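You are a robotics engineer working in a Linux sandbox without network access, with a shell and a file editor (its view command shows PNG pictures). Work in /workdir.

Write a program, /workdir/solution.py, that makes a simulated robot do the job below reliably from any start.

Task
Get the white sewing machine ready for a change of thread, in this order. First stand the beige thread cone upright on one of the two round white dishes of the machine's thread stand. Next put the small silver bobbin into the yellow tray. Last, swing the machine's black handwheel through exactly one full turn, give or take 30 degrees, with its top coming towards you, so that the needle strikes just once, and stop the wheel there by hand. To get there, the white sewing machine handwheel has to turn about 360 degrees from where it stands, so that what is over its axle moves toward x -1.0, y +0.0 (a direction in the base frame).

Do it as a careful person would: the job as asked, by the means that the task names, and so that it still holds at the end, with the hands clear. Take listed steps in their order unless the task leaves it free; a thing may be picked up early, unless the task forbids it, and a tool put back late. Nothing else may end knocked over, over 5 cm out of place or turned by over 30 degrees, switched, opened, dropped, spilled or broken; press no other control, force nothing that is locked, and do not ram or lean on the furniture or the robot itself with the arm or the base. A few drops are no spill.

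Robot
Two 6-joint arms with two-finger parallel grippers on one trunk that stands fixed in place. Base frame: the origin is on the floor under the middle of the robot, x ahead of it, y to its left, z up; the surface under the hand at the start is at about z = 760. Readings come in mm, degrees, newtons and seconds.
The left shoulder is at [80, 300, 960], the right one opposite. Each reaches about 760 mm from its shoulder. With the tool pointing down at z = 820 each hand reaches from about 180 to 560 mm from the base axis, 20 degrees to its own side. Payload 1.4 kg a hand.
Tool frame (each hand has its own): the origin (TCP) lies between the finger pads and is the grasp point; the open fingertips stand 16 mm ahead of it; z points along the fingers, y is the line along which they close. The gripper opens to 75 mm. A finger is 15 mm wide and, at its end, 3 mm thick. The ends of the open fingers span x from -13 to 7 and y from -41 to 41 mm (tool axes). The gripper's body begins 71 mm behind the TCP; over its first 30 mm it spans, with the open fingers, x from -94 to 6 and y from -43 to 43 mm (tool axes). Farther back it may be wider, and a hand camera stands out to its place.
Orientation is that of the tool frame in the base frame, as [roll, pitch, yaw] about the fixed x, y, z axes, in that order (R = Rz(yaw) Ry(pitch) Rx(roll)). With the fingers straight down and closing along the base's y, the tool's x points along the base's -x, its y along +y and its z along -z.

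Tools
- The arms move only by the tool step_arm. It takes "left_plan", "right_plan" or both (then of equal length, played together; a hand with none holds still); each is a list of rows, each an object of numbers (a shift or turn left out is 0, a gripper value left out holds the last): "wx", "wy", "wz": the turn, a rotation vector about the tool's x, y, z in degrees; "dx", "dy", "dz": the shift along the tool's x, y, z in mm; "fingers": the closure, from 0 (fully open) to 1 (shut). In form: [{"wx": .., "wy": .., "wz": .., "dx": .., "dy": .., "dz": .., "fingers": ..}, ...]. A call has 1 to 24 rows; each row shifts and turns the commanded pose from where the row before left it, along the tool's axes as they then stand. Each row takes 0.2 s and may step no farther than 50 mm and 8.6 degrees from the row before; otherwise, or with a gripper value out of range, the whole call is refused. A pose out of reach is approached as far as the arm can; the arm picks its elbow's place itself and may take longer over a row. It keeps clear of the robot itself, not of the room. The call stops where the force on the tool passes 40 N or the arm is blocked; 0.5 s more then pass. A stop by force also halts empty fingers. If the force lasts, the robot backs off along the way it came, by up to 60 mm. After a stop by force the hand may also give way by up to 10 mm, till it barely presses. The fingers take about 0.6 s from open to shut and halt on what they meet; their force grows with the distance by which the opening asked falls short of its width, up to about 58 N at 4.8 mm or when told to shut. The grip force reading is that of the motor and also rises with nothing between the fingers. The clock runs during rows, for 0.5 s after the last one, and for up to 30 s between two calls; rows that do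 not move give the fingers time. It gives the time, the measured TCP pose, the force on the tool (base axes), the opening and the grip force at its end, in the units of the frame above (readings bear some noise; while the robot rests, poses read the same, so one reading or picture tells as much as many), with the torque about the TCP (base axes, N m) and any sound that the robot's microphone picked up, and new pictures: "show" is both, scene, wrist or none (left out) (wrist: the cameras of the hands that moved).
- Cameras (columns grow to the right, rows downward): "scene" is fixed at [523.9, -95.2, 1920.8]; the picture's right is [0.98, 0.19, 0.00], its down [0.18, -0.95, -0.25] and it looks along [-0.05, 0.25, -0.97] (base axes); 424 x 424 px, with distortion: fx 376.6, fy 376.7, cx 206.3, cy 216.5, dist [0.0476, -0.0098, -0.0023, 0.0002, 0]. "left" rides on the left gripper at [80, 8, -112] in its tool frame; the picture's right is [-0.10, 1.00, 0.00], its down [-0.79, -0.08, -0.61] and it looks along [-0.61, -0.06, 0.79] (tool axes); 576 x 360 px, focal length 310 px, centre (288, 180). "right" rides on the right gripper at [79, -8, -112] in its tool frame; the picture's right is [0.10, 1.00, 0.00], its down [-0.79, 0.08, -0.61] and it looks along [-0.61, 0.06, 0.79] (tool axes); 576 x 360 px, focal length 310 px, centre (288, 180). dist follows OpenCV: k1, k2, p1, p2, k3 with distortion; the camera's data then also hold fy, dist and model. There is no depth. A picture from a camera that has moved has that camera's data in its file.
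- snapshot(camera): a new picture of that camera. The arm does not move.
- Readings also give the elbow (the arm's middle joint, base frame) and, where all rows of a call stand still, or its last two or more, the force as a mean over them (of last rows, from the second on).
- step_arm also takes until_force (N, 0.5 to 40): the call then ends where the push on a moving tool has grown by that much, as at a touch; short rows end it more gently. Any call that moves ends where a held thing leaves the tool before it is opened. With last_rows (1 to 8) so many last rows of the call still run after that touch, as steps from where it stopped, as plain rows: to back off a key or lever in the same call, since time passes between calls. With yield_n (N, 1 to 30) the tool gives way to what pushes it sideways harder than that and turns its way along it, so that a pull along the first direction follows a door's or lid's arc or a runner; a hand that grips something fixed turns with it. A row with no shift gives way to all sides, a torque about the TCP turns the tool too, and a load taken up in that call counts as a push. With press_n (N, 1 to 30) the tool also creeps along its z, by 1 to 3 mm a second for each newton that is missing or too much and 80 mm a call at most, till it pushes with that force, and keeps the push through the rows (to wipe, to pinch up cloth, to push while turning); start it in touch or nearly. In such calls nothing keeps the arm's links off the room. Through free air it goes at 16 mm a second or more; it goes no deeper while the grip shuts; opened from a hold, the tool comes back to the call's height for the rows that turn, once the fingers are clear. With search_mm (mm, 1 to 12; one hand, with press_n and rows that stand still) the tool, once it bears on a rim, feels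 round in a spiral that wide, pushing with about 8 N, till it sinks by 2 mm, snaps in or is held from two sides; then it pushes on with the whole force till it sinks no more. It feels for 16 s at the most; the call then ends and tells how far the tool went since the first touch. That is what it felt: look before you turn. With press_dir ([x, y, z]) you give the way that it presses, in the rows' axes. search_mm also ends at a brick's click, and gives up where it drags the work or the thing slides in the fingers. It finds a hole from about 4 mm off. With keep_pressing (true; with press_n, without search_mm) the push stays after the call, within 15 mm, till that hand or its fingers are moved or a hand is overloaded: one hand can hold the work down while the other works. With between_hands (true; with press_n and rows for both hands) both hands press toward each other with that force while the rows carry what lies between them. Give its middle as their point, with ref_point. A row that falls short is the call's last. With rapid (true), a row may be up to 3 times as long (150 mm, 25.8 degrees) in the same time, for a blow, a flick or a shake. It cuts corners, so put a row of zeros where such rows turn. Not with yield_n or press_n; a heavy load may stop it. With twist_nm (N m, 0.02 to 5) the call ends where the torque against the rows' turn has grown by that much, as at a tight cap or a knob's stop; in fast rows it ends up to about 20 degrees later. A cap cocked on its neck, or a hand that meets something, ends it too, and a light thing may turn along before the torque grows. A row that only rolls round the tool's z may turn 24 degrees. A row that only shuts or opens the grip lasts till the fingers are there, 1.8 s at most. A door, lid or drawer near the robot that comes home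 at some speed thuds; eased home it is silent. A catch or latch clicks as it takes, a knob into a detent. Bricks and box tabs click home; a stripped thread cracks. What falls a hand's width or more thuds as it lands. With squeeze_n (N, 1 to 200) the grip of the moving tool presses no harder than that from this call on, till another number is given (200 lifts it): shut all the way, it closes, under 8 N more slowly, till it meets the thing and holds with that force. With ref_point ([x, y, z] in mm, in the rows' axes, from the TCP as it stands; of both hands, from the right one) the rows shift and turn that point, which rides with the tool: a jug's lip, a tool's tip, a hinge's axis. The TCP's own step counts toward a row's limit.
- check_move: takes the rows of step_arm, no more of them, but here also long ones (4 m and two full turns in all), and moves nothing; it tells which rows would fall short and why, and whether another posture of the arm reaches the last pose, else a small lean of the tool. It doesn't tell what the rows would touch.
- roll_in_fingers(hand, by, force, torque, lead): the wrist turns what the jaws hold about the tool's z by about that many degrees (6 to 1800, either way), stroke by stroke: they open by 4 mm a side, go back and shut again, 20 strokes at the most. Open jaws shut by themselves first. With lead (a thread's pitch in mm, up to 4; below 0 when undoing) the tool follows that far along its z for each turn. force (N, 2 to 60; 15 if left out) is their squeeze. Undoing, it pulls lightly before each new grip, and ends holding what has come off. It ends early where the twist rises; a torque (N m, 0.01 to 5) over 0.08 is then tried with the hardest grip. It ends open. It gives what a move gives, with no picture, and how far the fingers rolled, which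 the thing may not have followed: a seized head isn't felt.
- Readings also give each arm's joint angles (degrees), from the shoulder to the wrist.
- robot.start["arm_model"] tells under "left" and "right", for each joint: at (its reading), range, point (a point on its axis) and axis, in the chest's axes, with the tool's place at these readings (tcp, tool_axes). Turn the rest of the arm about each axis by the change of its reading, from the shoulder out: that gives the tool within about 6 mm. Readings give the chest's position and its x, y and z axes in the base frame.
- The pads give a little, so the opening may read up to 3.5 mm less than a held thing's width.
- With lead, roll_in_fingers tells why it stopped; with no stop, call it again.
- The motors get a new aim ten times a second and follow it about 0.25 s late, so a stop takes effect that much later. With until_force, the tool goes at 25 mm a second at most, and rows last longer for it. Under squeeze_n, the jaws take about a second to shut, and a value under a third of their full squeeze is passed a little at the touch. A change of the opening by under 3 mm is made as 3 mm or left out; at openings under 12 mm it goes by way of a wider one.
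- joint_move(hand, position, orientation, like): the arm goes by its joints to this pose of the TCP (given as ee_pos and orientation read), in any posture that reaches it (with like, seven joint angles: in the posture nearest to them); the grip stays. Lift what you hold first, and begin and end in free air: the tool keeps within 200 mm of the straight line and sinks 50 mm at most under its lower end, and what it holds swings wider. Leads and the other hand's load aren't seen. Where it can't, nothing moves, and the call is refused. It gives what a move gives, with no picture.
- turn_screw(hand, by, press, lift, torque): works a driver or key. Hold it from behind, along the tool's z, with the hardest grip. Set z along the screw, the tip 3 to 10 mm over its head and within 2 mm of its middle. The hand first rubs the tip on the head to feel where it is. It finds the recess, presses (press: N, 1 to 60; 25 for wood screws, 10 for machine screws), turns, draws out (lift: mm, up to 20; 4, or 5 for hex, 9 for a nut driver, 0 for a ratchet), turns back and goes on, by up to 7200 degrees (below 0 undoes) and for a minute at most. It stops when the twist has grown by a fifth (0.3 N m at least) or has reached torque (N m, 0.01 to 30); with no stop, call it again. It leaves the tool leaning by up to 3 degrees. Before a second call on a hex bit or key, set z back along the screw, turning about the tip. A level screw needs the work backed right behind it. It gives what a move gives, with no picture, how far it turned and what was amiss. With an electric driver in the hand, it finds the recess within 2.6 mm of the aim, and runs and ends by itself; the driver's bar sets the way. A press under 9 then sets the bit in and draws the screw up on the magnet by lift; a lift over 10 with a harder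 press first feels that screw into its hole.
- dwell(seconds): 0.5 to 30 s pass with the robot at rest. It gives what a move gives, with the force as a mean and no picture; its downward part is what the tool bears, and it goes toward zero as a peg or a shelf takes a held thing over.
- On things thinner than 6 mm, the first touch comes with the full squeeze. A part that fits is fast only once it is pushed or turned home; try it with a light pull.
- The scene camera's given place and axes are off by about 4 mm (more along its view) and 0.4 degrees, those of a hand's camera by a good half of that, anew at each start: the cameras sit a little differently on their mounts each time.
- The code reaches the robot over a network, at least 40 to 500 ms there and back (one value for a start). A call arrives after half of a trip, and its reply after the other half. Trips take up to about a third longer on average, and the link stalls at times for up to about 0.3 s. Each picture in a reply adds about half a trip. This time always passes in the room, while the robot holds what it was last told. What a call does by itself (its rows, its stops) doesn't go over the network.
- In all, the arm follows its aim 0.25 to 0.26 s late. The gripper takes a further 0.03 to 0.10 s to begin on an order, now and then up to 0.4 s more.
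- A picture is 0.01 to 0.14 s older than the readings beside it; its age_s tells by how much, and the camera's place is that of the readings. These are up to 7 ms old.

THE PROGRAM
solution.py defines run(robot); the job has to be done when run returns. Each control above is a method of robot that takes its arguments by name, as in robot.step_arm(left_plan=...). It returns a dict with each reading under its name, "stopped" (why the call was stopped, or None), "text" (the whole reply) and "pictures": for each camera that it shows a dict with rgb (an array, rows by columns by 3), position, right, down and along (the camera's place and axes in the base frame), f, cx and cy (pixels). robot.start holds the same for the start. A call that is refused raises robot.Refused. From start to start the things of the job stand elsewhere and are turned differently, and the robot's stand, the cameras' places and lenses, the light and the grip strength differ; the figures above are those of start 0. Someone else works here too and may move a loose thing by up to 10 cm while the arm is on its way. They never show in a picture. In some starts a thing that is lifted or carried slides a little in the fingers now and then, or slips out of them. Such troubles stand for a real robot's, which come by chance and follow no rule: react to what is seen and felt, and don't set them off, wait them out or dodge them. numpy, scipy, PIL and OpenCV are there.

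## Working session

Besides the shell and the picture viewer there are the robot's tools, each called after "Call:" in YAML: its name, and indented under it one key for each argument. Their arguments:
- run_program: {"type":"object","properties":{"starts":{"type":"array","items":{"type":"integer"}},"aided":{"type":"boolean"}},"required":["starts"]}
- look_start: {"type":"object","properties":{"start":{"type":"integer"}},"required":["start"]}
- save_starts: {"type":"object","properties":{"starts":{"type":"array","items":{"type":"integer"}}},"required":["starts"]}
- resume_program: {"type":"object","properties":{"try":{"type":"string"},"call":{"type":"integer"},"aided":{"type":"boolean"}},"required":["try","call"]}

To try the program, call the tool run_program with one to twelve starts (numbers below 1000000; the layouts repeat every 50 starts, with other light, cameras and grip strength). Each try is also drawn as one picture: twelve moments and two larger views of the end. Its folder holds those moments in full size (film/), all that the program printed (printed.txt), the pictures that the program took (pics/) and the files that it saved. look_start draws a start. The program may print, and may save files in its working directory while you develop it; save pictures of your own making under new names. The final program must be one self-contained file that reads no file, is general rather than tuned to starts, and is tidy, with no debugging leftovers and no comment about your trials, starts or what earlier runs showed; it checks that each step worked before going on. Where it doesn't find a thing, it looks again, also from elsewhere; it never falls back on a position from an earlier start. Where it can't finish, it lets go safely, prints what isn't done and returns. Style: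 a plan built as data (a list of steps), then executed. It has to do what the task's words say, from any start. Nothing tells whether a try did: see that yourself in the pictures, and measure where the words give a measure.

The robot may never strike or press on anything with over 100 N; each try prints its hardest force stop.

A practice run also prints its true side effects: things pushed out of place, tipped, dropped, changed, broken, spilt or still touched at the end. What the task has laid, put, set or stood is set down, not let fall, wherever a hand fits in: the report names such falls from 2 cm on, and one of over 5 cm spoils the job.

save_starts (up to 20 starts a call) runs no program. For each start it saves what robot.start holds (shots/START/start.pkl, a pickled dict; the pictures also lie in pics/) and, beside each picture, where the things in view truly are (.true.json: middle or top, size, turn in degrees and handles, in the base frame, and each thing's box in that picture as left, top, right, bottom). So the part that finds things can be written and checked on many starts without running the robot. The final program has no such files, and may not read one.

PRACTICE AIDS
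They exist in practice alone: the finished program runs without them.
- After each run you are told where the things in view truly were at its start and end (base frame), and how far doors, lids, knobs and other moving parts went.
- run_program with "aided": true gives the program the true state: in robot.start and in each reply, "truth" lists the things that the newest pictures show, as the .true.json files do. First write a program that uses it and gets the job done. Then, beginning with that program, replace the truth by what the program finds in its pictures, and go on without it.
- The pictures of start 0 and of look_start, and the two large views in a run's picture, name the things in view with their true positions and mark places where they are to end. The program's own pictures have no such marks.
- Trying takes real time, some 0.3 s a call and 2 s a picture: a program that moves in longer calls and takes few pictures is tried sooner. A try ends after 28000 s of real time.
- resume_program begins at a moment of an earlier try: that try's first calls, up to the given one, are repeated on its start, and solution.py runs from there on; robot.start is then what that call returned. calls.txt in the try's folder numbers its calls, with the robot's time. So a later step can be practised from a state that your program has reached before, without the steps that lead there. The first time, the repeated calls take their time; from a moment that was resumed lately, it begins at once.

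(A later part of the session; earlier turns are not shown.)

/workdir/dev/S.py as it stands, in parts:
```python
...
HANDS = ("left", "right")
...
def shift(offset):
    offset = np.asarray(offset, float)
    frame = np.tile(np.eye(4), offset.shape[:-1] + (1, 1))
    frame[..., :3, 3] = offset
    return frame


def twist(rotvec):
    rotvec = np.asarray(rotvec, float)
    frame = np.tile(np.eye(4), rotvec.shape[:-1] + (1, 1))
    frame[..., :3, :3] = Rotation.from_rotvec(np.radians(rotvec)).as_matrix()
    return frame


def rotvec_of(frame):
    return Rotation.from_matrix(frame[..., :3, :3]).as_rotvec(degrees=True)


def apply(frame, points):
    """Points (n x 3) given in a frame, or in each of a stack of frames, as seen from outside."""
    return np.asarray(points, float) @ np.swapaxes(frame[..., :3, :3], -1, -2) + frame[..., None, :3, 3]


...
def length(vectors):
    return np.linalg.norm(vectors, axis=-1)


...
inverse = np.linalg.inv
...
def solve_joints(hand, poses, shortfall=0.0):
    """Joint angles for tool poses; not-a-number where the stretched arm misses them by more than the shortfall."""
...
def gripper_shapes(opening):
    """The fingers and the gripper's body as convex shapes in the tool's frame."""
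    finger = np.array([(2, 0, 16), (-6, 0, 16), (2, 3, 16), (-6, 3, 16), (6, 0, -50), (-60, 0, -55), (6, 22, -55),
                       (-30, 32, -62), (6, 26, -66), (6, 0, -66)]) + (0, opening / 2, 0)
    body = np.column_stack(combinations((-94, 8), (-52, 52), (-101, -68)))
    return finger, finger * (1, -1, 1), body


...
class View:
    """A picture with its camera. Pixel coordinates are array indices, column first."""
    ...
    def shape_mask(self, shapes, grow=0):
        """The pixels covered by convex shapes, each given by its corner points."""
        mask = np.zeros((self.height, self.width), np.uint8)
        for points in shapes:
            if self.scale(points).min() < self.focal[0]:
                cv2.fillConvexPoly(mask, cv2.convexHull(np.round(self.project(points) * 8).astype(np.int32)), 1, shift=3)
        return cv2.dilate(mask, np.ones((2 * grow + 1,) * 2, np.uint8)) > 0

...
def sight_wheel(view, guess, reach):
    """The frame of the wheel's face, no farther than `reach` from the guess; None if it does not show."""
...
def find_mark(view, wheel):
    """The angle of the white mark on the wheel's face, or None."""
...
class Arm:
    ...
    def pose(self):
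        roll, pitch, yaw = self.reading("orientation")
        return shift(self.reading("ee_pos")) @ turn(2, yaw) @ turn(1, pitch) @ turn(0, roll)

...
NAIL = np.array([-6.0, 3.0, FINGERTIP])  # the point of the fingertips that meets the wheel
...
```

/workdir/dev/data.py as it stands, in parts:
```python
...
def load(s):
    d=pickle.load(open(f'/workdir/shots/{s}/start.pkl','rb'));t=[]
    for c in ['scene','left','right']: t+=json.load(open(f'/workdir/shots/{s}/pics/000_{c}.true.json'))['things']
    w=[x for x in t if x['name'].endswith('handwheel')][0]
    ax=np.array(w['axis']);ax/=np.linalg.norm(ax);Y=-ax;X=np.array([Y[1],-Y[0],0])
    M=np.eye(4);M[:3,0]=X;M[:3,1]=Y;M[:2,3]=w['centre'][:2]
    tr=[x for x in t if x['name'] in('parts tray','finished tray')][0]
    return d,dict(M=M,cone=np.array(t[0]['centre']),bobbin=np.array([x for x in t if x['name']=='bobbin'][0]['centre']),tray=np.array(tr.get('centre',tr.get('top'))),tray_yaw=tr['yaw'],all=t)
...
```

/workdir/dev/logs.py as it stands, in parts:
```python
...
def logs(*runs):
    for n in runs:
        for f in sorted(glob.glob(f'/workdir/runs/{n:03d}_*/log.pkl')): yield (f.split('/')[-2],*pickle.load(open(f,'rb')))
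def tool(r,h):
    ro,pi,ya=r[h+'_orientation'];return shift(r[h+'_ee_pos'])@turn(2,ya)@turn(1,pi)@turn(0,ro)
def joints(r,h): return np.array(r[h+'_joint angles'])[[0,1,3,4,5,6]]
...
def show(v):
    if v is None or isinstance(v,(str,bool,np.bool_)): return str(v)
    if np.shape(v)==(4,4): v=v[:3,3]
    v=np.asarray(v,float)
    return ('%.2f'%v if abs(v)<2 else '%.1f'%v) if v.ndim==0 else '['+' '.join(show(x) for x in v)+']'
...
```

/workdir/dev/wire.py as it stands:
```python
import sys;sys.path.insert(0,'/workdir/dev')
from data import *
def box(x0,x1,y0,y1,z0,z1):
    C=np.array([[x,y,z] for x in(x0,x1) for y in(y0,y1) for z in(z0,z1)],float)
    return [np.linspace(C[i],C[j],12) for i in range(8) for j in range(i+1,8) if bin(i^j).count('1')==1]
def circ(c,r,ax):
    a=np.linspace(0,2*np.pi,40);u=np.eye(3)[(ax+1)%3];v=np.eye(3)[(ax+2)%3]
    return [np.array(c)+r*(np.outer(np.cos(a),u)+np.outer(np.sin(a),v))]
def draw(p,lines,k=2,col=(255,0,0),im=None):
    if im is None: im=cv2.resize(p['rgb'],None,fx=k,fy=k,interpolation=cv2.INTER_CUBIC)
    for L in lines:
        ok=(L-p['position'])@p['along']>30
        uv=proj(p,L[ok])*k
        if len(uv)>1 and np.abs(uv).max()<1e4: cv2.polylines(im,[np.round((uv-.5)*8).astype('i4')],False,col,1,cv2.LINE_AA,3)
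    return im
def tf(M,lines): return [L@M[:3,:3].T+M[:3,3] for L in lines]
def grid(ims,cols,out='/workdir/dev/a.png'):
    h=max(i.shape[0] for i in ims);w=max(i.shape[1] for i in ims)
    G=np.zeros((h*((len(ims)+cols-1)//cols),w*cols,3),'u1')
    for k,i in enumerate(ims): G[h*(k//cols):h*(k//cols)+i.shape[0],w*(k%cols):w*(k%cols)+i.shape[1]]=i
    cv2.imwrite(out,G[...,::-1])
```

```bash
cd /workdir; cd dev; python logs.py 64 crank wheel stroke twist TROUBLE | cut -c1-200 | sed 's/wheel=\[[^]]*\] seen=\[[^]]*\]//' ; cd ..; head -3 runs/063_start1392/calls.txt; awk '{printf "%s:%s:%s ", $1,$2,substr($4,1,2)}' runs/063_start1392/calls.txt; ls runs/063_start1392 runs/063_start1392/pics | head -120 | tr '\n' ' '
```

```text
== 064_start1392
87 -1s crank score=0.40 which=right az=65.0 dip=5.0
91 -1s wheel  mark=188.0 turned=0.00 unseen=0.00 true=[-0.00] nail=[37.2 88.8 -71.3]
94 -1s wheel  mark=189.0 turned=1.00 unseen=0.00 true=[-0.00] nail=[36.9 96.7 -21.1]
97 -1s wheel  mark=189.0 turned=1.00 unseen=0.00 true=[0.00] nail=[41.3 93.9 -0.00]
97 -1s stroke drive=2.3 press=9.0 stroke=25.0 bend=7.0
98 199s twist moved=27.2 twist=4.9 off=36.1
99 -1s wheel  mark=221.0 turned=33.0 unseen=0.00 true=[27.7] nail=[45.6 121.1 -0.00]
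99 -1s stroke drive=2.2 press=9.0 stroke=25.0 bend=5.4
100 202s twist moved=23.0 twist=4.5 off=30.2
101 -1s wheel  mark=243.0 turned=55.0 unseen=0.00 true=[54.3] nail=[48.3 144.0 -0.00]
101 -1s stroke drive=2.3 press=9.1 stroke=25.0 bend=4.9
102 206s twist moved=21.4 twist=5.4 off=31.5
103 -1s wheel  mark=275.0 turned=87.0 unseen=0.00 true=[79.6] nail=[48.8 165.5 -0.00]
103 -1s stroke drive=2.4 press=9.0 stroke=25.0 bend=6.0
104 210s twist moved=21.8 twist=6.6 off=38.1
105 -1s wheel wheel=[529.5 242.5 1026.6] seen=None mark=None turned=87.0 unseen=21.8 true=[104.6] nail=[48.2 187.2 -0.00]
105 -1s stroke drive=2.6 press=9.0 stroke=25.0 bend=7.7
106 215s twist moved=23.6 twist=8.0 off=47.5
107 -1s wheel wheel=[529.5 242.5 1026.6] seen=None mark=None turned=87.0 unseen=45.4 true=[131.3] nail=[45.5 210.9 0.00]
107 -1s stroke drive=2.6 press=9.0 stroke=25.0 bend=9.3
108 219s twist moved=46.9 twist=8.1 off=49.7
109 -1s wheel  mark=None turned=87.0 unseen=92.3 true=[179.6] nail=[38.2 257.8 -0.00]
109 -1s stroke drive=1.74 press=9.0 stroke=25.0 bend=9.6
110 222s twist moved=24.3 twist=9.4 off=62.7
111 -1s wheel  mark=24.0 turned=196.0 unseen=0.00 true=[200.7] nail=[35.6 282.1 -0.00]
111 -1s stroke drive=1.77 press=9.6 stroke=25.0 bend=10.4
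112 225s twist moved=13.1 twist=10.2 off=73.4
113 -1s wheel  mark=35.0 turned=207.0 unseen=0.00 true=[211.6] nail=[33.7 295.3 0.00]
113 -1s stroke drive=2.2 press=9.8 stroke=25.0 bend=11.2
114 228s twist moved=15.0 twist=10.7 off=78.1
115 -1s wheel  mark=45.0 turned=217.0 unseen=0.00 true=[222.7] nail=[33.1 310.3 -0.00]
115 -1s stroke drive=2.6 press=10.2 stroke=25.0 bend=12.2
116 232s twist moved=19.0 twist=11.6 off=81.4
117 -1s wheel  mark=64.0 turned=236.0 unseen=0.00 true=[240.9] nail=[34.3 329.3 -0.00]
117 -1s stroke drive=2.9 press=10.2 stroke=25.0 bend=12.4
118 236s twist moved=20.2 twist=11.4 off=80.5
119 -1s wheel  mark=87.0 turned=259.0 unseen=0.00 true=[262.9] nail=[35.2 349.5 -0.00]
119 -1s stroke drive=3.1 press=10.0 stroke=25.0 bend=12.2
120 240s twist moved=21.7 twist=11.3 off=77.1
121 -1s wheel  mark=114.0 turned=286.0 unseen=0.00 true=[288.3] nail=[36.4 11.2 -0.00]
121 -1s stroke drive=3.2 press=9.5 stroke=25.0 bend=11.7
122 243s twist moved=25.2 twist=10.0 off=72.0
123 -1s wheel  mark=144.0 turned=316.0 unseen=0.00 true=[316.2] nail=[35.7 36.4 0.00]
123 -1s stroke drive=3.2 press=9.2 stroke=17.6 bend=10.9
124 246s twist moved=19.9 twist=8.7 off=65.5
125 -1s wheel  mark=162.0 turned=334.0 unseen=0.00 true=[333.3] nail=[36.9 56.4 0.00]
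125 -1s stroke drive=3.1 press=9.3 stroke=10.4 bend=10.2
126 249s twist moved=16.4 twist=7.8 off=60.1
127 -1s wheel  mark=178.0 turned=350.0 unseen=0.00 true=[349.0] nail=[39.2 72.8 -0.00]
127 -1s stroke drive=2.9 press=9.3 stroke=7.0 bend=9.0
128 251s twist moved=23.7 twist=6.6 off=49.6
129 -1s wheel  mark=203.0 turned=375.0 unseen=0.00 true=[373.6] nail=[43.6 96.5 -0.00]
135 -1s wheel  mark=203.0 turned=375.0 unseen=0.00 true=[373.8] nail=[38.3 91.7 -70.0]
1 0.3 s snapshot
2 12.2 s step_arm
3 15.4 s step_arm
1:0.3:sn 2:12.2:st 3:15.4:st 4:15.9:sn 5:24.3:st 6:27.4:st 7:28.6:st 8:29.1:sn 9:30.6:st 10:31.1:sn 11:34.9:st 12:36.1:st 13:37.3:st 14:37.7:sn 15:40.4:st 16:41.0:sn 17:42.5:st 18:43.6:st 19:46.2:st 20:46.7:sn 21:48.6:st 22:51.1:st 23:52.5:st 24:53.0:sn 25:55.6:st 26:58.0:dw 27:59.2:st 28:60.4:st 29:61.6:st 30:62.7:st 31:64.3:st 32:65.5:st 33:66.8:st 34:70.0:st 35:70.5:sn 36:78.6:st 37:81.9:st 38:82.4:sn 39:90.8:st 40:94.6:st 41:95.7:st 42:96.2:sn 43:97.7:st 44:99.0:st 45:99.5:sn 46:103.4:st 47:104.6:st 48:105.9:st 49:107.2:st 50:108.3:st 51:108.8:sn 52:111.5:st 53:112.0:sn 54:113.5:st 55:114.7:st 56:115.9:st 57:117.0:st 58:118.2:st 59:120.6:st 60:121.1:sn 61:123.0:st 62:125.0:st 63:126.4:st 64:126.9:sn 65:134.3:st 66:135.9:st 67:137.3:st 68:138.5:st 69:139.0:sn 70:141.5:st 71:143.1:st 72:144.5:st 73:145.8:st 74:147.2:st 75:148.7:st 76:150.4:st 77:151.8:st 78:157.6:st 79:158.9:st 80:159.4:sn 81:166.9:st 82:169.5:st 83:170.0:sn 84:178.3:st 85:179.8:st 86:181.3:st 87:181.7:sn 88:184.5:st 89:185.7:st 90:186.2:sn 91:188.2:st 92:189.4:st 93:190.5:st 94:191.7:st 95:192.9:st 96:194.0:st 97:195.2:st 98:196.4:st 99:197.6:st 100:198.7:st 101:200.3:st 102:200.8:sn 103:204.8:st 104:206.9:st 105:212.9:st 106:213.5:sn 107:216.1:st 108:217.3:st 109:217.7:sn 110:219.6:st 111:220.8:st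 112:221.9:st 113:223.1:st 114:224.3:st 115:225.5:st 116:226.7:st 117:227.8:st 118:229.1:st 119:230.5:st 120:231.7:st 121:233.1:st 122:235.0:st 123:237.2:st 124:238.6:st 125:239.0:sn 126:243.0:st 127:243.4:sn 128:250.1:st 129:257.2:st 130:258.8:st 131:260.0:st 132:260.4:sn 133:263.3:st 134:264.7:st 135:265.1:sn 136:268.1:st 137:270.7:st 138:271.1:sn 139:274.9:st 140:275.4:sn 141:278.2:st 142:278.7:sn 143:281.9:st 144:282.4:sn 145:285.8:st 146:286.3:sn 147:289.7:st 148:290.2:sn 149:293.2:st 150:293.7:sn 151:296.1:st 152:296.6:sn 153:299.0:st 154:299.5:sn 155:302.5:st 156:303.0:sn 157:306.2:st 158:306.6:sn 159:309.9:st 160:310.3:sn 161:314.0:st 162:314.4:sn 163:317.9:st 164:318.3:sn 165:321.4:st 166:321.8:sn 167:324.2:st 168:324.7:sn 169:326.7:st 170:327.2:sn 171:329.6:st 172:332.0:st 173:334.5:st 174:336.1:st 175:337.5:st 176:338.1:sn 177:345.4:st 178:347.0:st 179:347.5:sn 180:349.6:st 181:356.7:st 182:358.2:st 183:358.7:sn 184:361.6:st 185:363.0:st 186:363.5:sn 187:365.9:st 188:368.3:st 189:368.7:sn 190:373.7:st 191:374.8:st 192:379.4:st 193:379.8:sn 194:387.9:st 195:389.5:st 196:389.9:sn 197:392.1:st 198:399.4:st 199:400.9:st 200:402.3:st 201:403.7:st 202:404.2:sn 203:407.3:st 204:408.4:st 205:408.9:sn 206:411.3:st 207:413.9:st 208:414.4:sn 209:419.7:st 210:420.8:st 211:425.6:st 212:426.1:sn 213:434.0:st 214:435.5:st 215:436.0:sn 216:438.1:st 217:445.1:st 218:446.7:st 219:448.2:st 220:449.6:st 221:450.1:sn 222:453.3:st 223:454.4:st 224:454.9:sn 225:457.4:st 226:460.2:st 227:460.6:sn 228:465.4:st 229:466.6:st 230:471.1:st 231:471.6:sn 232:479.8:st 233:481.4:st 234:481.9:sn 235:484.1:st 236:491.4:st 237:493.0:st 238:494.4:st 239:494.8:sn 240:497.9:st 241:499.3:st 242:499.7:sn 243:502.2:st 244:504.8:st 245:505.3:sn 246:510.0:st 247:511.2:st 248:515.8:st 249:516.3:sn 250:524.7:st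 251:526.2:st 252:526.8:sn 253:529.0:st 254:536.2:st 255:537.9:st 256:539.3:st 257:540.7:st 258:541.8:st 259:542.3:sn 260:545.4:st 261:545.8:sn 262:548.2:st 263:550.9:st 264:551.4:sn 265:556.5:st 266:557.7:st 267:562.1:st 268:562.5:sn 269:570.1:st 270:571.7:st 271:572.1:sn 272:574.2:st 273:581.1:st 274:582.7:st 275:584.1:st 276:585.5:st 277:586.0:sn 278:589.1:st 279:590.3:st 280:590.9:sn 281:593.3:st 282:596.1:st 283:596.6:sn 284:601.3:st 285:602.4:st 286:607.0:st 287:607.4:sn 288:615.2:st 289:616.8:st 290:617.2:sn 291:619.5:st 292:626.5:st 293:628.1:st 294:629.5:st 295:630.0:sn 296:633.1:st 297:634.4:st 298:634.9:sn 299:637.3:st 300:639.9:st 301:640.4:sn 302:645.3:st 303:646.5:st 304:651.3:st 305:651.8:sn 306:659.5:st 307:661.1:st 308:661.6:sn runs/063_start1392: calls.txt film film.png pics printed.txt solution.py  runs/063_start1392/pics: 000_left.json 000_left.png 000_right.json 000_right.png 000_scene.json 000_scene.png 001_scene.json 001_scene.png 005_scene.json 005_scene.png 010_scene.json 010_scene.png 012_left.json 012_left.png 017_left.json 017_left.png 020_left.json 020_left.png 025_left.json 025_left.png 030_left.json 030_left.png 044_scene.json 044_scene.png 048_scene.json 048_scene.png 053_scene.json 053_scene.png 056_left.json 056_left.png 063_left.json 063_left.png 066_left.json 066_left.png 074_left.json 074_left.png 079_left.json 079_left.png 085_left.json 085_left.png 099_left.json 099_left.png 103_scene.json 103_scene.png 108_left.json 108_left.png 111_left.json 111_left.png 125_left.json 125_left.png 130_left.json 130_left.png 133_left.json 133_left.png 151_left.json 151_left.png 153_scene.json 153_scene.png 159_right.json 159_right.png 162_right.json 162_right.png 165_right.json 165_right.png 168_right.json 168_right.png 170_right.json 170_right.png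 172_right.json 172_right.png 175_right.json 175_right.png 177_right.json 177_right.png 179_right.json 179_right.png 181_right.json 181_right.png 183_right.json 183_right.png 186_right.json 186_right.png 188_right.json 188_right.png 190_right.json 190_right.png 192_right.json 192_right.png 194_right.json 194_right.png 197_right.json 197_right.png 199_right.json 199_right.png 201_right.json 201_right.png 207_right.json 207_right.png 211_scene.json 211_scene.png 215_right.json 215_right.png 218_right.json 218_right.png 222_right.json 222_right.png 226_scene.json 226_scene.png 229_scene.json 229_scene.png 235_right.json 
```

View /workdir/runs/063_start1392/film.png

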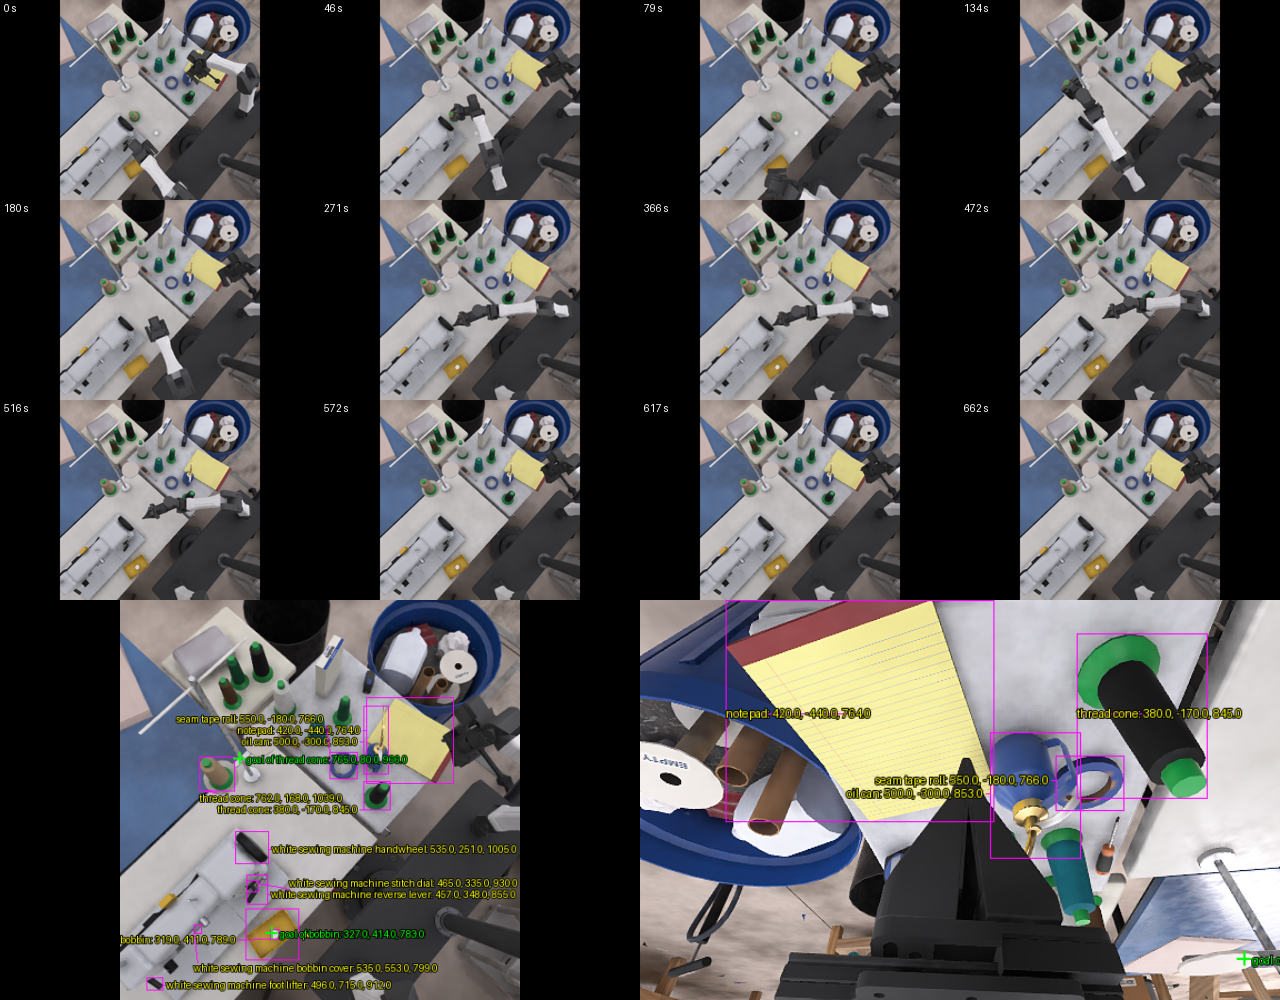

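```bash
cd /workdir/dev; cat ../runs/063_start1392/pics/165_right.json; sed -n '/^def sight_wheel/,/^# ----/p' ../src/d_find.py; sed -n '/^class View/,/def project/p' ../src/c_vision.py; grep -n "WHEEL" ../src/b_shapes.py; grep -n -A6 "def spoke" ../src/*.py
```

```text
{"position": [441.7, 115.0, 954.2], "right": [-0.9116, 0.4014, -0.0882], "down": [-0.278, -0.4445, 0.8515], "along": [0.3026, 0.8009, 0.5168], "f": 309.7, "cx": 288.0, "cy": 180.0, "age_s": 0.129}def sight_wheel(view, guess, reach):
    """The frame of the wheel's face, no farther than `reach` from the guess; None if it does not show."""
    steps = np.arange(-reach, reach + 0.1, 3.0)
    poses = guess @ shift(np.column_stack(combinations(steps, steps[::2], steps)))

    def lightness(radius):
        return ramp(view.values("light", apply(poses, ring((0, 3, 0), radius, 24, axis=1)), 0.37), 0.25, 0.55).mean(axis=1)

    pose = poses[np.argmax(lightness(WHEEL_RADIUS + 6) - lightness(WHEEL_RADIUS - 5) - lightness(WHEEL_RADIUS - 20))]
    pose, share = fit_thing(view, WHEEL_PARTS, pose, (reach / 3, reach / 4, reach / 3, 1, 0.1, 1), (10, 7, 5, 3, 2))
    return shift(pose[:3, 3] - guess[:3, 3]) @ guess if share > 0.6 else None


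def spoke(angles, radii):
    """Points on the wheel's face; the angle runs from its top toward the operator."""
    angles = np.radians(angles)
    return np.stack([-radii * np.sin(angles), 0 * radii * angles, radii * np.cos(angles)], axis=-1)


def find_mark(view, wheel):
    """The angle of the white mark on the wheel's face, or None."""
    angles = np.arange(0.0, 360.0)
    pixels = view.project(apply(wheel, spoke(angles[:, None], np.arange(29.0, 47.0, 2.0)) - (0, 1, 0)))
    shown, light = view.shows(pixels), sample(view.channels["light"], pixels)
    flanks = [(np.roll(shown, k, axis=0), np.roll(light, k, axis=0)) for k in (-13, 13)]
    shown = shown & flanks[0][0] & flanks[1][0]
    contrast = (shown * ramp(light - np.maximum(flanks[0][1], flanks[1][1]), 0.15, 0.45)).sum(axis=1)
    contrast = ndimage.gaussian_filter1d(contrast / np.maximum(shown.sum(axis=1), 4), 3.0, mode="wrap")
    return angles[np.argmax(contrast)] if contrast.max() > 0.45 else None


def fingertip_offset(view, tool, opening):
    """The shift of a hand camera that puts the fingertips where its picture shows them; zero unless they show well."""
    tips = apply(tool, [(4.5, side * (opening / 2 + 2.3), FINGERTIP) for side in (-1, 1)])
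    misses = []
    for column, row in view.project(tips):
        left, top = int(column) - 18, int(row) - 18
        window = view.channels["light"][top:top + 37, left:left + 37]
        ground, finger = np.median(window[:4]), window[-4:].min()
        if window[:4].min() < 0.75 * ground or finger > 0.5 * ground:
            return np.zeros(3)
        rows, columns = np.nonzero(window < (ground + finger) / 2)
        misses.append((left + columns[rows <= rows.min() + 2].mean() - column, top + rows.min() - row))
    agreed = np.ptp(misses, axis=0).max() < 9
    return agreed * np.append(-np.mean(misses, axis=0), 0) / view.scale(tips).mean()
class View:
    """A picture with its camera. Pixel coordinates are array indices, column first."""

    def __init__(self, picture):
        self.rgb = np.asarray(picture["rgb"], np.float32)
        self.height, self.width = self.rgb.shape[:2]
        self.pose = shift(picture["position"])
        axes = np.column_stack([picture["right"], picture["down"], picture["along"]])
        self.pose[:3, :3] = Rotation.from_matrix(axes).as_matrix()
        self.focal = np.array([picture["f"], picture.get("fy", picture["f"])])
        self.centre = np.array([picture["cx"], picture["cy"]]) - 0.5
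        self.lens = np.array(picture.get("dist", np.zeros(5)), float)
        self.covered = np.zeros((self.height, self.width), bool)

    @cached_property
    def colours(self):
        """The picture without its colour cast, with the room's whites near 1."""
        pixels = blur(self.rgb, 0.6).reshape(-1, 3) + 8.0
        light = pixels.min(axis=1)
        whites = pixels[(light > np.percentile(light, 75)) & (light < np.percentile(light, 97) + 1)]
        return (pixels / np.median(whites, axis=0)).reshape(self.rgb.shape).astype(np.float32)

    @cached_property
    def channels(self):
        red, green, blue = np.moveaxis(self.colours, -1, 0)
        warm, sunny = np.log(red / green), np.log(green / blue)
        return {"colour": self.colours,
                "hue": np.dstack([warm, sunny]),
                "light": self.colours.mean(axis=-1),
                "greenness": green - (red + blue) / 2,
                "yellowness": (red + green) / 2 - blue,
                "green": ramp(-warm, 0.1, 0.4) * ramp(sunny, 0.05, 0.25) * ramp(green, 0.15, 0.3),
                "deep green": ramp(-warm, 0.1, 0.3) * ramp(sunny, 0.0, 0.15) * ramp(green, 0.07, 0.12),
                "yellow": ramp(sunny, 0.45, 0.7) * ramp(warm, 0.0, 0.1) * ramp(red, 0.25, 0.4),
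                "beige": (ramp(warm, 0.03, 0.09) * ramp(-warm, -0.36, -0.26) * ramp(sunny, 0.07, 0.15)
                          * ramp(-sunny, -0.6, -0.42) * ramp(green, 0.18, 0.3))}

    @property
    def eye(self):
        return self.pose[:3, 3]

    def project(self, points, pose=None):
9:WHEEL_FACE, WHEEL_RADIUS = np.array([0.0, -13.0, 1005.0]), 55.0
10:WHEEL_PROFILE = ((0.0, 52.0), (3.0, 55.0), (18.0, 55.0), (27.0, 50.0))  # (depth behind the face, radius)
21:WHEEL_BOXES = np.array([(-55, 55, -13, 20, 975, 1035), (-44, 44, -13, 20, 961, 1049), (-30, 30, -13, 20, 950, 1060)])
../src/d_find.py:240:def spoke(angles, radii):
../src/d_find.py-241-    """Points on the wheel's face; the angle runs from its top toward the operator."""
../src/d_find.py-242-    angles = np.radians(angles)
../src/d_find.py-243-    return np.stack([-radii * np.sin(angles), 0 * radii * angles, radii * np.cos(angles)], axis=-1)
../src/d_find.py-244-
../src/d_find.py-245-
../src/d_find.py-246-def find_mark(view, wheel):
```

```bash
cd /workdir/dev; cat > t_1392.py <<'E'
from logs import *
import json
d='/workdir/runs/063_start1392/pics/'
ims=[];wheel=shift([529.5,243,1026.6])
cam=shift([79,-8,-112.]);cam[:3,:3]=Rotation.from_matrix(np.array([[.1,1,0],[-.79,.08,-.61],[-.61,.06,.79]]).T).as_matrix()
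for f in sorted(glob.glob(d+'*_right.json'))[1:28]:
    p=json.load(open(f));p['rgb']=cv2.imread(f[:-4]+'png')[...,::-1]
    v=View(p);T=v.pose@inverse(cam)
    v.covered|=v.shape_mask([apply(T,x) for x in gripper_shapes(0.)],8)
    s=sight_wheel(v,wheel,20.);m=None if s is None else find_mark(v,s)
    x,y,z=apply(inverse(wheel)@T,[NAIL])[0]
    print(f[-14:-11],'mark',m,'nail %.0f r %.0f gap %.0f'%(np.degrees(np.arctan2(-x,z))%360,np.hypot(x,z),-y))
    im=cv2.resize(p['rgb'][:,100:476].copy(),None,fx=.55,fy=.55);cv2.putText(im,f[-14:-11],(3,14),0,.5,(255,255,0));ims.append(im)
ims=ims[3:21]
cv2.imwrite('a.png',np.vstack([np.hstack(ims[k:k+6]) for k in (0,6,12)])[...,::-1])
E
python t_1392.py
```

```text
159 mark 188.0 nail 118 r 47 gap 78
162 mark 189.0 nail 96 r 42 gap 15
165 mark 189.0 nail 93 r 41 gap -1
168 mark 216.0 nail 119 r 44 gap -0
170 mark 247.0 nail 144 r 47 gap -0
172 mark None nail 167 r 47 gap 0
175 mark None nail 193 r 45 gap 0
177 mark None nail 230 r 40 gap 0
179 mark None nail 261 r 37 gap -0
181 mark 25.0 nail 283 r 34 gap -1
183 mark 27.0 nail 288 r 34 gap -1
186 mark 35.0 nail 299 r 33 gap -1
188 mark 48.0 nail 315 r 33 gap -2
190 mark 63.0 nail 331 r 34 gap -2
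192 mark 85.0 nail 350 r 35 gap -2
194 mark 116.0 nail 14 r 36 gap -2
197 mark 147.0 nail 42 r 37 gap -2
199 mark 170.0 nail 65 r 39 gap -2
201 mark 207.0 nail 101 r 45 gap -2
207 mark 208.0 nail 92 r 42 gap 66
215 mark 208.0 nail 114 r 47 gap 80
218 mark 208.0 nail 113 r 40 gap 16
222 mark 229.0 nail 131 r 44 gap -1
235 mark 227.0 nail 112 r 46 gap 76
238 mark 228.0 nail 133 r 41 gap 17
242 mark 248.0 nail 143 r 42 gap -1
255 mark 231.0 nail 115 r 48 gap 76
```

View /workdir/dev/a.png

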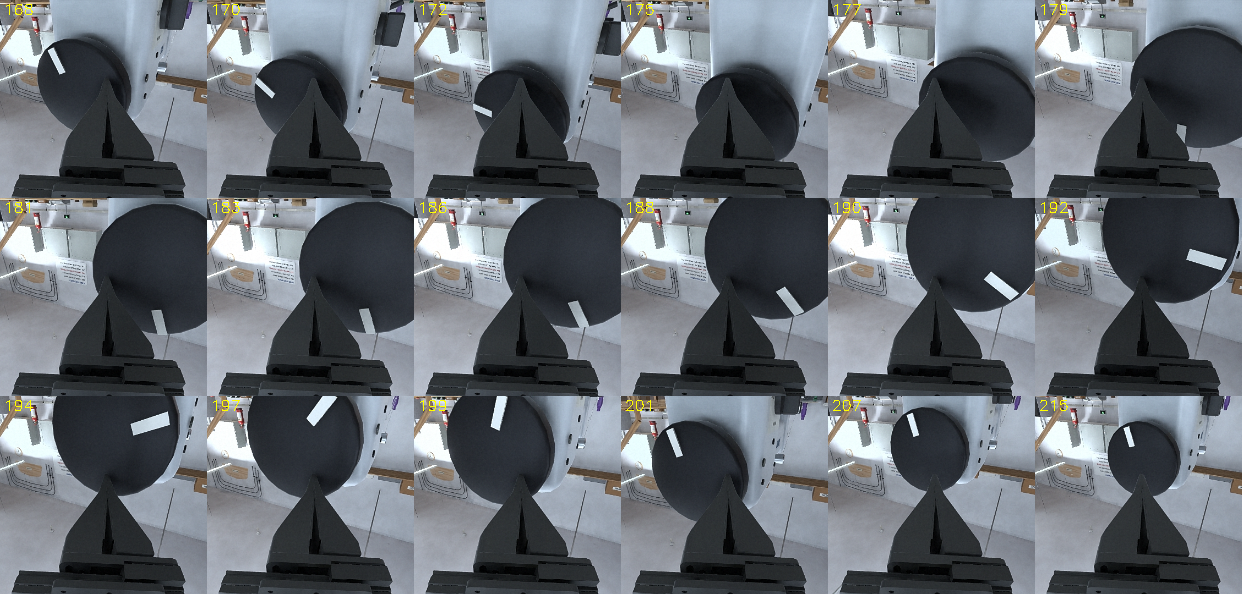

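```bash
cd /workdir/dev; cat > t_blk3.py <<'E'
from logs import *
errs=[]
for name,log,notes in logs(*range(26,65)):
    w=[kw for i,tag,kw in notes if tag=='wheel' and kw['true'] and kw['mark'] is not None]
    if w and w[-1]['turned']>300: errs.append(round(w[-1]['turned']-w[-1]['true'][0]))
    cmd={h:tool(log[0][2],h) for h in HANDS}
    for i,(n,kw,r) in enumerate(log):
        if n!='step_arm': continue
        for h in HANDS:
            if h+'_plan' not in kw: continue
            cs=[cmd[h]]
            for row in kw[h+'_plan']:
                cs.append(cs[-1]@shift([row.get(k,0) for k in('dx','dy','dz')])@twist(np.array([row.get(k,0.) for k in('wx','wy','wz')])))
            cmd[h]=cs[-1]
            if r['stopped']:
                cmd[h]=tool(r,h)
                if 'blocked' in r['stopped']:
                    k=int(r['stopped'].split('row ')[1].split()[0])
                    j=i-1
                    while h+'_ee_pos' not in log[j][2]: j-=1
                    P=tool(log[j][2],h);q=joints(log[j][2],h)
                    print(name,i,'row',k,'of',len(cs)-1,r['stopped'][30:80],'moved',show(tool(r,h)[:3,3]-P[:3,3]))
                    for m in (0,k-2,k-1,k):
                        if m>=0: print('    ',m,'off %.0f twist %.1f'%(length((cs[m]-P)[:3,3]),length(rotvec_of(inverse(P)@cs[m]))),show(solve_joints(h,cs[m],np.inf)-q))
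print(sorted(errs))
E
python t_blk3.py
```

```text
026_start41 125 row 13 of 13 : the arm was blocked (hand on something outside); moved [-3.9 -3.7 3.8]
     0 off 80 twist 11.5 [4.5 -1.39 -0.27 -2.7 -6.3 1.40]
     11 off 106 twist 14.3 [6.3 -3.2 2.9 -3.2 -7.7 1.96]
     12 off 106 twist 14.3 [6.3 -3.4 3.3 -3.2 -7.6 1.97]
     13 off 107 twist 14.3 [6.4 -3.5 3.5 -3.2 -7.6 1.97]
026_start41 127 row 24 of 24 : the arm was blocked (hand on something outside); moved [-1.50 -0.50 -0.70]
     0 off 0 twist 0.0 [-0.01 0.00 -0.01 0.03 -0.02 0.01]
     22 off 88 twist 14.9 [4.2 0.01 -2.5 -2.7 -9.9 2.6]
     23 off 93 twist 15.8 [4.5 0.01 -2.7 -2.8 -10.5 2.7]
     24 off 96 twist 16.2 [4.7 -0.21 -2.3 -2.9 -10.7 2.8]
026_start41 129 row 24 of 24 : the arm was blocked (hand on something outside); moved [-0.30 -0.60 -3.9]
     0 off 0 twist 0.0 [0.03 0.00 -0.11 0.06 0.03 0.03]
     22 off 88 twist 14.2 [4.5 -0.64 -1.20 -4.1 -8.6 2.5]
     23 off 94 twist 15.0 [4.8 -0.68 -1.26 -4.3 -9.1 2.6]
     24 off 99 twist 15.9 [5.0 -0.71 -1.33 -4.6 -9.6 2.8]
026_start41 131 row 24 of 24 : the arm was blocked (hand on something outside); moved [-0.50 0.00 -3.9]
     0 off 0 twist 0.0 [-0.02 -0.01 -0.11 0.11 -0.13 -0.01]
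     22 off 87 twist 14.0 [4.3 -1.06 -0.85 -4.9 -8.3 2.3]
     23 off 93 twist 14.9 [4.5 -1.13 -0.90 -5.3 -8.9 2.5]
     24 off 98 twist 15.8 [4.8 -1.20 -0.95 -5.6 -9.4 2.6]
026_start41 133 row 24 of 24 : the arm was blocked (hand on something outside); moved [-1.10 -0.40 -3.9]
     0 off 0 twist 0.0 [0.05 0.05 -0.16 0.11 0.04 0.02]
     22 off 81 twist 13.1 [3.8 -1.11 -0.94 -5.0 -7.5 1.91]
     23 off 86 twist 14.0 [4.1 -1.19 -0.99 -5.3 -8.0 2.0]
     24 off 92 twist 14.9 [4.4 -1.27 -1.05 -5.7 -8.5 2.2]
026_start41 135 row 24 of 24 : the arm was blocked (hand on something outside); moved [-0.20 -0.40 -2.6]
     0 off 0 twist 0.0 [0.01 -0.02 0.05 -0.11 0.08 0.03]
     22 off 74 twist 11.9 [3.5 -1.21 -0.71 -5.0 -6.4 1.54]
     23 off 80 twist 12.8 [3.7 -1.30 -0.77 -5.4 -6.9 1.66]
     24 off 86 twist 13.7 [4.0 -1.40 -0.83 -5.8 -7.4 1.78]
026_start41 137 row 24 of 24 : the arm was blocked (hand on something outside); moved [-1.00 -0.20 -3.8]
     0 off 0 twist 0.0 [0.05 0.04 -0.08 -0.05 0.10 -0.01]
     22 off 69 twist 11.0 [3.2 -1.16 -0.92 -4.7 -5.7 1.24]
     23 off 75 twist 11.9 [3.5 -1.25 -0.99 -5.1 -6.2 1.34]
     24 off 80 twist 12.8 [3.7 -1.35 -1.06 -5.5 -6.6 1.45]
026_start41 139 row 24 of 24 : the arm was blocked (hand on something outside); moved [-1.40 0.10 -3.7]
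     0 off 0 twist 0.0 [-0.03 0.05 0.06 -0.01 0.02 -0.03]
     22 off 68 twist 10.7 [2.9 -1.25 -0.79 -5.0 -5.3 1.09]
     23 off 73 twist 11.6 [3.1 -1.35 -0.85 -5.4 -5.7 1.18]
     24 off 79 twist 12.5 [3.4 -1.46 -0.92 -5.9 -6.1 1.27]
026_start41 141 row 24 of 24 : the arm was blocked (hand on something outside); moved [-1.40 0.10 -3.8]
     0 off 0 twist 0.0 [-0.03 0.07 -0.08 0.11 0.02 0.03]
     22 off 68 twist 10.8 [2.8 -1.41 -0.78 -5.7 -4.7 1.00]
     23 off 73 twist 11.7 [3.0 -1.53 -0.84 -6.2 -5.1 1.08]
     24 off 79 twist 12.6 [3.2 -1.65 -0.90 -6.7 -5.5 1.16]
032_start241 111 row 7 of 7  the arm was blocked (hand on something outside);  moved [1.40 -3.1 -1.80]
     0 off 73 twist 10.3 [3.8 -1.29 -1.06 -3.3 -5.2 1.07]
     5 off 81 twist 11.0 [4.2 -2.1 -0.50 -3.4 -5.4 1.20]
     6 off 83 twist 11.0 [4.3 -2.4 -0.07 -3.2 -5.4 1.24]
     7 off 83 twist 11.0 [4.4 -2.5 0.08 -3.1 -5.4 1.25]
054_start322 26 row 24 of 24  the arm was blocked; the commanded pose is now th moved [207.1 213.6 251.8]
     0 off 19 twist 3.5 [-0.19 -1.31 -0.63 -1.45 -1.20 0.19]
     22 off 426 twist 96.7 [-24.5 18.4 -35.1 -77.1 -0.08 -1.23]
     23 off 419 twist 97.0 [-24.7 21.2 -34.5 -81.3 -0.02 -0.07]
     24 off 411 twist 97.2 [-24.9 24.0 -33.9 -85.3 0.05 1.05]
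054_start322 35 row 24 of 24  the arm was blocked (forearm on something outside moved [157.1 24.1 -117.2]
     0 off 24 twist 2.9 [-0.24 5.2 -8.9 6.3 0.93 0.04]
     22 off 321 twist 11.3 [-0.28 57.0 -33.5 -27.4 10.6 3.2]
     23 off 332 twist 11.2 [-0.33 58.5 -33.9 -28.3 10.5 3.4]
     24 off 341 twist 11.1 [-0.37 59.8 -34.1 -29.2 10.4 3.6]
054_start322 96 row 1 of 1 the arm was blocked (hand on something outside); t moved [-6.4 0.30 14.1]
     0 off 129 twist 16.5 [-0.39 6.4 2.1 7.8 0.20 -0.97]
     0 off 129 twist 16.5 [-0.39 6.4 2.1 7.8 0.20 -0.97]
     1 off 134 twist 16.9 [-0.47 6.8 1.97 7.8 0.33 -1.10]
054_start322 104 row 8 of 8 the arm was blocked (hand on something outside); t moved [-10.7 2.8 13.6]
     0 off 83 twist 12.7 [-0.16 1.89 3.8 6.8 0.53 -0.65]
     6 off 113 twist 16.2 [-0.22 2.5 6.7 6.8 0.85 -0.89]
     7 off 117 twist 16.6 [-0.23 2.6 7.0 6.8 0.89 -0.92]
     8 off 118 twist 16.8 [-0.23 2.6 7.2 6.8 0.90 -0.93]
062_start1342 117 row 9 of 9  the arm was blocked (hand on something outside);  moved [-1.00 -4.1 0.20]
     0 off 79 twist 11.0 [4.1 -1.96 -0.29 -3.5 -5.5 1.07]
     7 off 88 twist 12.3 [4.5 -2.5 -0.00 -4.4 -5.9 1.22]
     8 off 90 twist 12.3 [4.6 -2.8 0.34 -4.2 -5.9 1.26]
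     9 off 90 twist 12.3 [4.6 -2.9 0.46 -4.1 -5.9 1.27]
[-1, -1, -1, -1, -1, 0, 0, 0, 0, 0, 0, 0, 0, 0, 0, 0, 0, 0, 0, 0, 0, 0, 0, 0, 0, 1, 1, 1]
```

```bash
cd /workdir/dev; cat > t_need.py <<'E'
from logs import *
for name,log,notes in logs(*range(30,65)):
    st=[kw for i,tag,kw in notes if tag=='stroke'];tw=[kw for i,tag,kw in notes if tag=='twist']
    cr=[kw for i,tag,kw in notes if tag=='crank']
    if len(st)<10 or len(st)!=len(tw): continue
    f=lambda k:'%.1f:%2.0f/%2.0f'%(st[k]['drive'],tw[k]['moved'],st[k]['stroke'])
    print(name[4:].ljust(10),cr[0]['which'][0],'%3.0f'%cr[0]['az'],len(st),f(0),f(1),'| max %.1f |'%max(s['drive'] for s in st),*[f(k) for k in range(-5,0)],'press %.0f'%max(s['press'] for s in st))
E
python t_need.py
```

```text
start200   l  60 17 2.3:19/25 2.6:21/25 | max 3.5 | 3.4:23/25 3.5:30/25 3.3:28/20 3.0: 8/ 8 3.0: 5/ 7 press 12
start203   r  65 15 2.3:14/25 2.8:26/25 | max 3.3 | 2.9:20/25 3.1:22/25 3.2:22/25 3.3:25/22 3.2:15/ 8 press 11
start206   r  85 16 2.3:23/25 2.4:26/25 | max 3.1 | 3.1:27/25 3.1:31/25 2.8:32/23 2.5:15/10 2.2: 8/ 7 press 11
start239   r  90 15 2.3:20/25 2.5:23/25 | max 3.3 | 3.3:25/25 3.3:29/25 3.1:29/25 3.0:40/25 2.4:16/ 9 press 11
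start240   r  80 18 2.3:23/25 2.4:23/25 | max 2.9 | 2.4:29/21 2.1:12/ 9 1.9: 3/ 7 2.1: 1/ 7 2.4: 3/ 7 press 10
start243   r  90 16 2.3:18/25 2.6:22/25 | max 3.0 | 2.7:20/25 2.9:24/25 3.0:32/25 2.7:18/11 2.5: 6/ 7 press 11
start245   r  90 16 2.3:13/25 2.8:23/25 | max 4.2 | 3.8:28/25 3.7:22/25 3.8:14/25 4.2:44/25 3.5:32/13 press 11
start251   r  90 16 2.3:14/25 2.7:23/25 | max 3.6 | 3.6:28/25 3.4:26/25 3.4:26/25 3.3:31/19 2.8:13/ 7 press 11
start252   r  90 16 2.3:17/25 2.6:21/25 | max 3.5 | 3.5:28/25 3.4:23/25 3.4:29/25 3.3:28/20 2.9:12/ 7 press 11
start254   r  90 19 2.3:18/25 2.6:22/25 | max 3.2 | 2.5:16/13 2.3: 4/ 7 2.5: 0/ 7 2.7: 1/ 7 3.0: 3/ 7 press 12
start255   r  90 16 2.3:17/25 2.6:22/25 | max 2.9 | 2.6:22/25 2.7:20/25 2.9:32/25 2.6:20/11 2.3: 5/ 7 press 11
start257   r  90 15 2.3:23/25 2.4:26/25 | max 3.4 | 3.4:28/25 3.3:30/25 3.1:24/25 3.2:36/25 2.8:27/11 press 11
start259   r  90 15 2.3:18/25 2.6:21/25 | max 3.3 | 3.3:28/25 3.2:28/25 3.1:29/25 2.9:35/25 2.5:21/11 press 11
start260   r  90 15 2.3:18/25 2.6:20/25 | max 3.1 | 3.1:25/25 3.1:27/25 3.0:27/25 3.0:34/25 2.6:19/10 press 11
start1042  r  65 14 2.3:23/25 2.4:23/25 | max 2.8 | 2.4:25/25 2.4:24/25 2.4:30/25 2.2:32/18 1.7: 6/ 7 press 11
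start1217  r  90 22 2.3: 4/25 3.1: 2/25 | max 5.2 | 4.4: 6/15 4.7: 7/12 4.9: 4/ 9 5.1: 5/ 7 5.2: 6/ 7 press 13
start1142  r  70 14 2.3:24/25 2.3:21/25 | max 3.9 | 3.8:23/25 3.9:29/25 3.7:27/25 3.7:26/25 3.6:53/24 press 10
start1392  r  65 16 2.3:27/25 2.2:23/25 | max 3.2 | 3.1:22/25 3.2:25/25 3.2:20/18 3.1:16/10 2.9:24/ 7 press 10
```

```bash
cd /workdir/dev; python logs.py 48 wheel stroke twist | sed -n '/1217/,$p' | sed 's/wheel=\[[^]]*\] seen=\[[^]]*\]//' | head -40 | cut -c1-150; sed -n 1,30p t_crank.py; sed -n '/^class Room/,/def route/p' ../src/e_room.py
```

```text
== 048_start1217
154 -1s wheel  mark=182.0 turned=0.00 unseen=0.00 true=[] nail=[39.2 90.7 -69.2]
157 -1s wheel  mark=183.0 turned=1.00 unseen=0.00 true=[] nail=[36.9 92.0 -19.7]
160 -1s wheel  mark=183.0 turned=1.00 unseen=0.00 true=[] nail=[36.2 90.8 0.00]
160 -1s stroke drive=2.3 press=9.0 stroke=25.0 bend=3.5
161 318s twist moved=3.8 twist=3.6 off=29.3
162 -1s wheel  mark=184.0 turned=2.00 unseen=0.00 true=[] nail=[36.1 94.6 0.00]
162 -1s stroke drive=3.1 press=9.2 stroke=25.0 bend=3.4
163 321s twist moved=2.3 twist=3.2 off=31.3
164 -1s wheel  mark=185.0 turned=3.0 unseen=0.00 true=[] nail=[36.0 96.9 0.00]
164 -1s stroke drive=4.1 press=9.3 stroke=25.0 bend=3.6
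165 324s twist moved=7.7 twist=2.3 off=30.8
166 -1s wheel  mark=193.0 turned=11.0 unseen=0.00 true=[] nail=[36.4 104.6 0.00]
166 -1s stroke drive=4.7 press=9.3 stroke=25.0 bend=3.3
167 326s twist moved=16.2 twist=1.53 off=26.2
168 -1s wheel  mark=214.0 turned=32.0 unseen=0.00 true=[] nail=[36.7 120.8 0.00]
168 -1s stroke drive=5.1 press=9.0 stroke=25.0 bend=3.2
169 329s twist moved=24.1 twist=1.43 off=19.7
170 -1s wheel  mark=241.0 turned=59.0 unseen=0.00 true=[] nail=[33.9 144.8 0.00]
170 -1s stroke drive=5.1 press=9.0 stroke=25.0 bend=6.1
171 332s twist moved=31.2 twist=3.7 off=17.9
172 -1s wheel  mark=273.0 turned=91.0 unseen=0.00 true=[] nail=[30.4 176.0 0.00]
172 -1s stroke drive=4.9 press=9.0 stroke=25.0 bend=8.8
173 334s twist moved=79.0 twist=5.0 off=21.5
174 -1s wheel  mark=None turned=91.0 unseen=79.0 true=[] nail=[23.9 255.0 0.00]
174 -1s stroke drive=2.7 press=9.0 stroke=25.0 bend=8.3
175 338s twist moved=65.3 twist=7.5 off=34.9
176 -1s wheel  mark=None turned=91.0 unseen=144.2 true=[] nail=[27.0 320.3 0.00]
176 -1s stroke drive=1.12 press=9.0 stroke=25.0 bend=6.4
177 341s twist moved=25.2 twist=7.4 off=38.4
178 -1s wheel  mark=36.0 turned=214.0 unseen=0.00 true=[] nail=[28.7 345.4 0.00]
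178 -1s stroke drive=1.11 press=12.7 stroke=25.0 bend=8.2
179 344s twist moved=22.5 twist=9.0 off=49.7
180 -1s wheel  mark=53.0 turned=231.0 unseen=0.00 true=[] nail=[30.5 8.0 0.00]
180 -1s stroke drive=1.21 press=13.2 stroke=25.0 bend=8.1
181 346s twist moved=15.2 twist=9.6 off=51.2
182 -1s wheel  mark=67.0 turned=245.0 unseen=0.00 true=[] nail=[32.7 23.1 0.00]
182 -1s stroke drive=1.61 press=13.2 stroke=25.0 bend=8.0
183 349s twist moved=11.3 twist=9.6 off=51.7
184 -1s wheel  mark=77.0 turned=255.0 unseen=0.00 true=[] nail=[35.3 34.4 0.00]
from logs import *
run=int(sys.argv[1]);want=sys.argv[2:]
for name,log,notes in logs(run):
    if name.split('start')[1] not in want: continue
    print('==',name)
    ns=[(i,kw) for i,t,kw in notes if t=='wheel']
    r={};at={i:kw for i,kw in ns};W=None
    lim=int(__import__('os').environ.get('N',60))
    for i,(n,kw,rep) in enumerate(log):
        r.update(rep)
        if i in at: W=at[i]['wheel'] if at[i]['seen'] is None else at[i]['seen'];h=at[i]['hand']
        if W is None or n!='step_arm' or h+'_plan' not in kw: continue
        nail=apply(inverse(W)@tool(r,h),[NAIL])[0]
        a=np.degrees(np.arctan2(-nail[0],nail[2]))%360
        F=W[:3,:3].T@r[h+'_ft_force'];tang=F@spoke(a+90,1.0);rad=F@spoke(a,1.0)
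        tr=[x['now'] for x in r.get('truth',[]) if 'handwheel' in x['name']]
        print(i,'rows',len(kw[h+'_plan']),'nail r%.0f a%.0f y%.1f'%(np.hypot(nail[0],nail[2]),a,nail[1]),'F n%.1f t%.1f r%.1f'%(F[1],tang,rad),'q',joints(r,h),tr,(rep['stopped'] or '')[:60])
        lim-=1
        if lim==0: break
class Room:
    """Named obstacles, each a gap function, a frame and the shapes that stand in that frame."""

    def __init__(self, machine):
        self.obstacles = {"table": (box_gaps, machine, [(-3000, 3000, -3000, 3000, 0, TABLE_TOP)]),
                          "bench": (box_gaps, machine, [CLUTTER]),
                          "machine": (box_gaps, machine, MACHINE_BOXES),
                          "wheel": (box_gaps, machine, WHEEL_BOXES),
                          "stand": (post_gaps, machine, STAND_POSTS),
                          "dishes": (post_gaps, machine, DISH_POSTS),
                          "trunk": (box_gaps, np.eye(4), TRUNK_BOXES),
                          "shoulders": (post_gaps, np.eye(4), SHOULDER_POSTS)}

    def put_balls(self, name, *clusters):
        self.obstacles[name] = (ball_gaps, np.eye(4), [balls for balls in clusters if len(balls)])

    def put_boxes(self, name, frame, boxes):
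        self.obstacles[name] = (box_gaps, frame, boxes)

    def remove(self, name):
        self.obstacles.pop(name, None)

    def gaps(self, hand, joints, opening, load=None, touching=(), ignoring=()):
        """Each of the arm's balls' gap to the nearest obstacle, but for those ignored or touched by fingers and load."""
        centres, radii = arm_balls(hand, joints, opening, load)
        nearest = np.full(centres.shape[:-1], 999.0)
        for name, (gaps_to, frame, shapes) in self.obstacles.items():
            if name != hand and name not in ignoring:
                counted = slice(SHOULDER_BALLS, BALLS_BEFORE_FINGERS if name in touching else None)
                points = apply(inverse(frame), centres[..., counted, :])
                for shape in shapes:
                    nearest[..., counted] = np.minimum(nearest[..., counted], gaps_to(points, shape))
        return nearest - radii

    def ease(self, hand, poses, opening, load=None, touching=(), ignoring=()):
        """How comfortably the arm takes each row of poses: 1 with room to spare, 0 or less where it cannot."""
        joints = solve_joints(hand, poses)
        ease = np.minimum(joint_room(joints).min(axis=-1) / 18.0, 1.0)
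        reachable = ease > 0
        if reachable.any():
            gaps = self.gaps(hand, joints[reachable], opening, load, touching, ignoring).min(axis=(-2, -1))
            ease[reachable] = np.minimum(ease[reachable], gaps / 35.0)
        return ease

    def route(self, hand, start, goal, opening, load=None):
```

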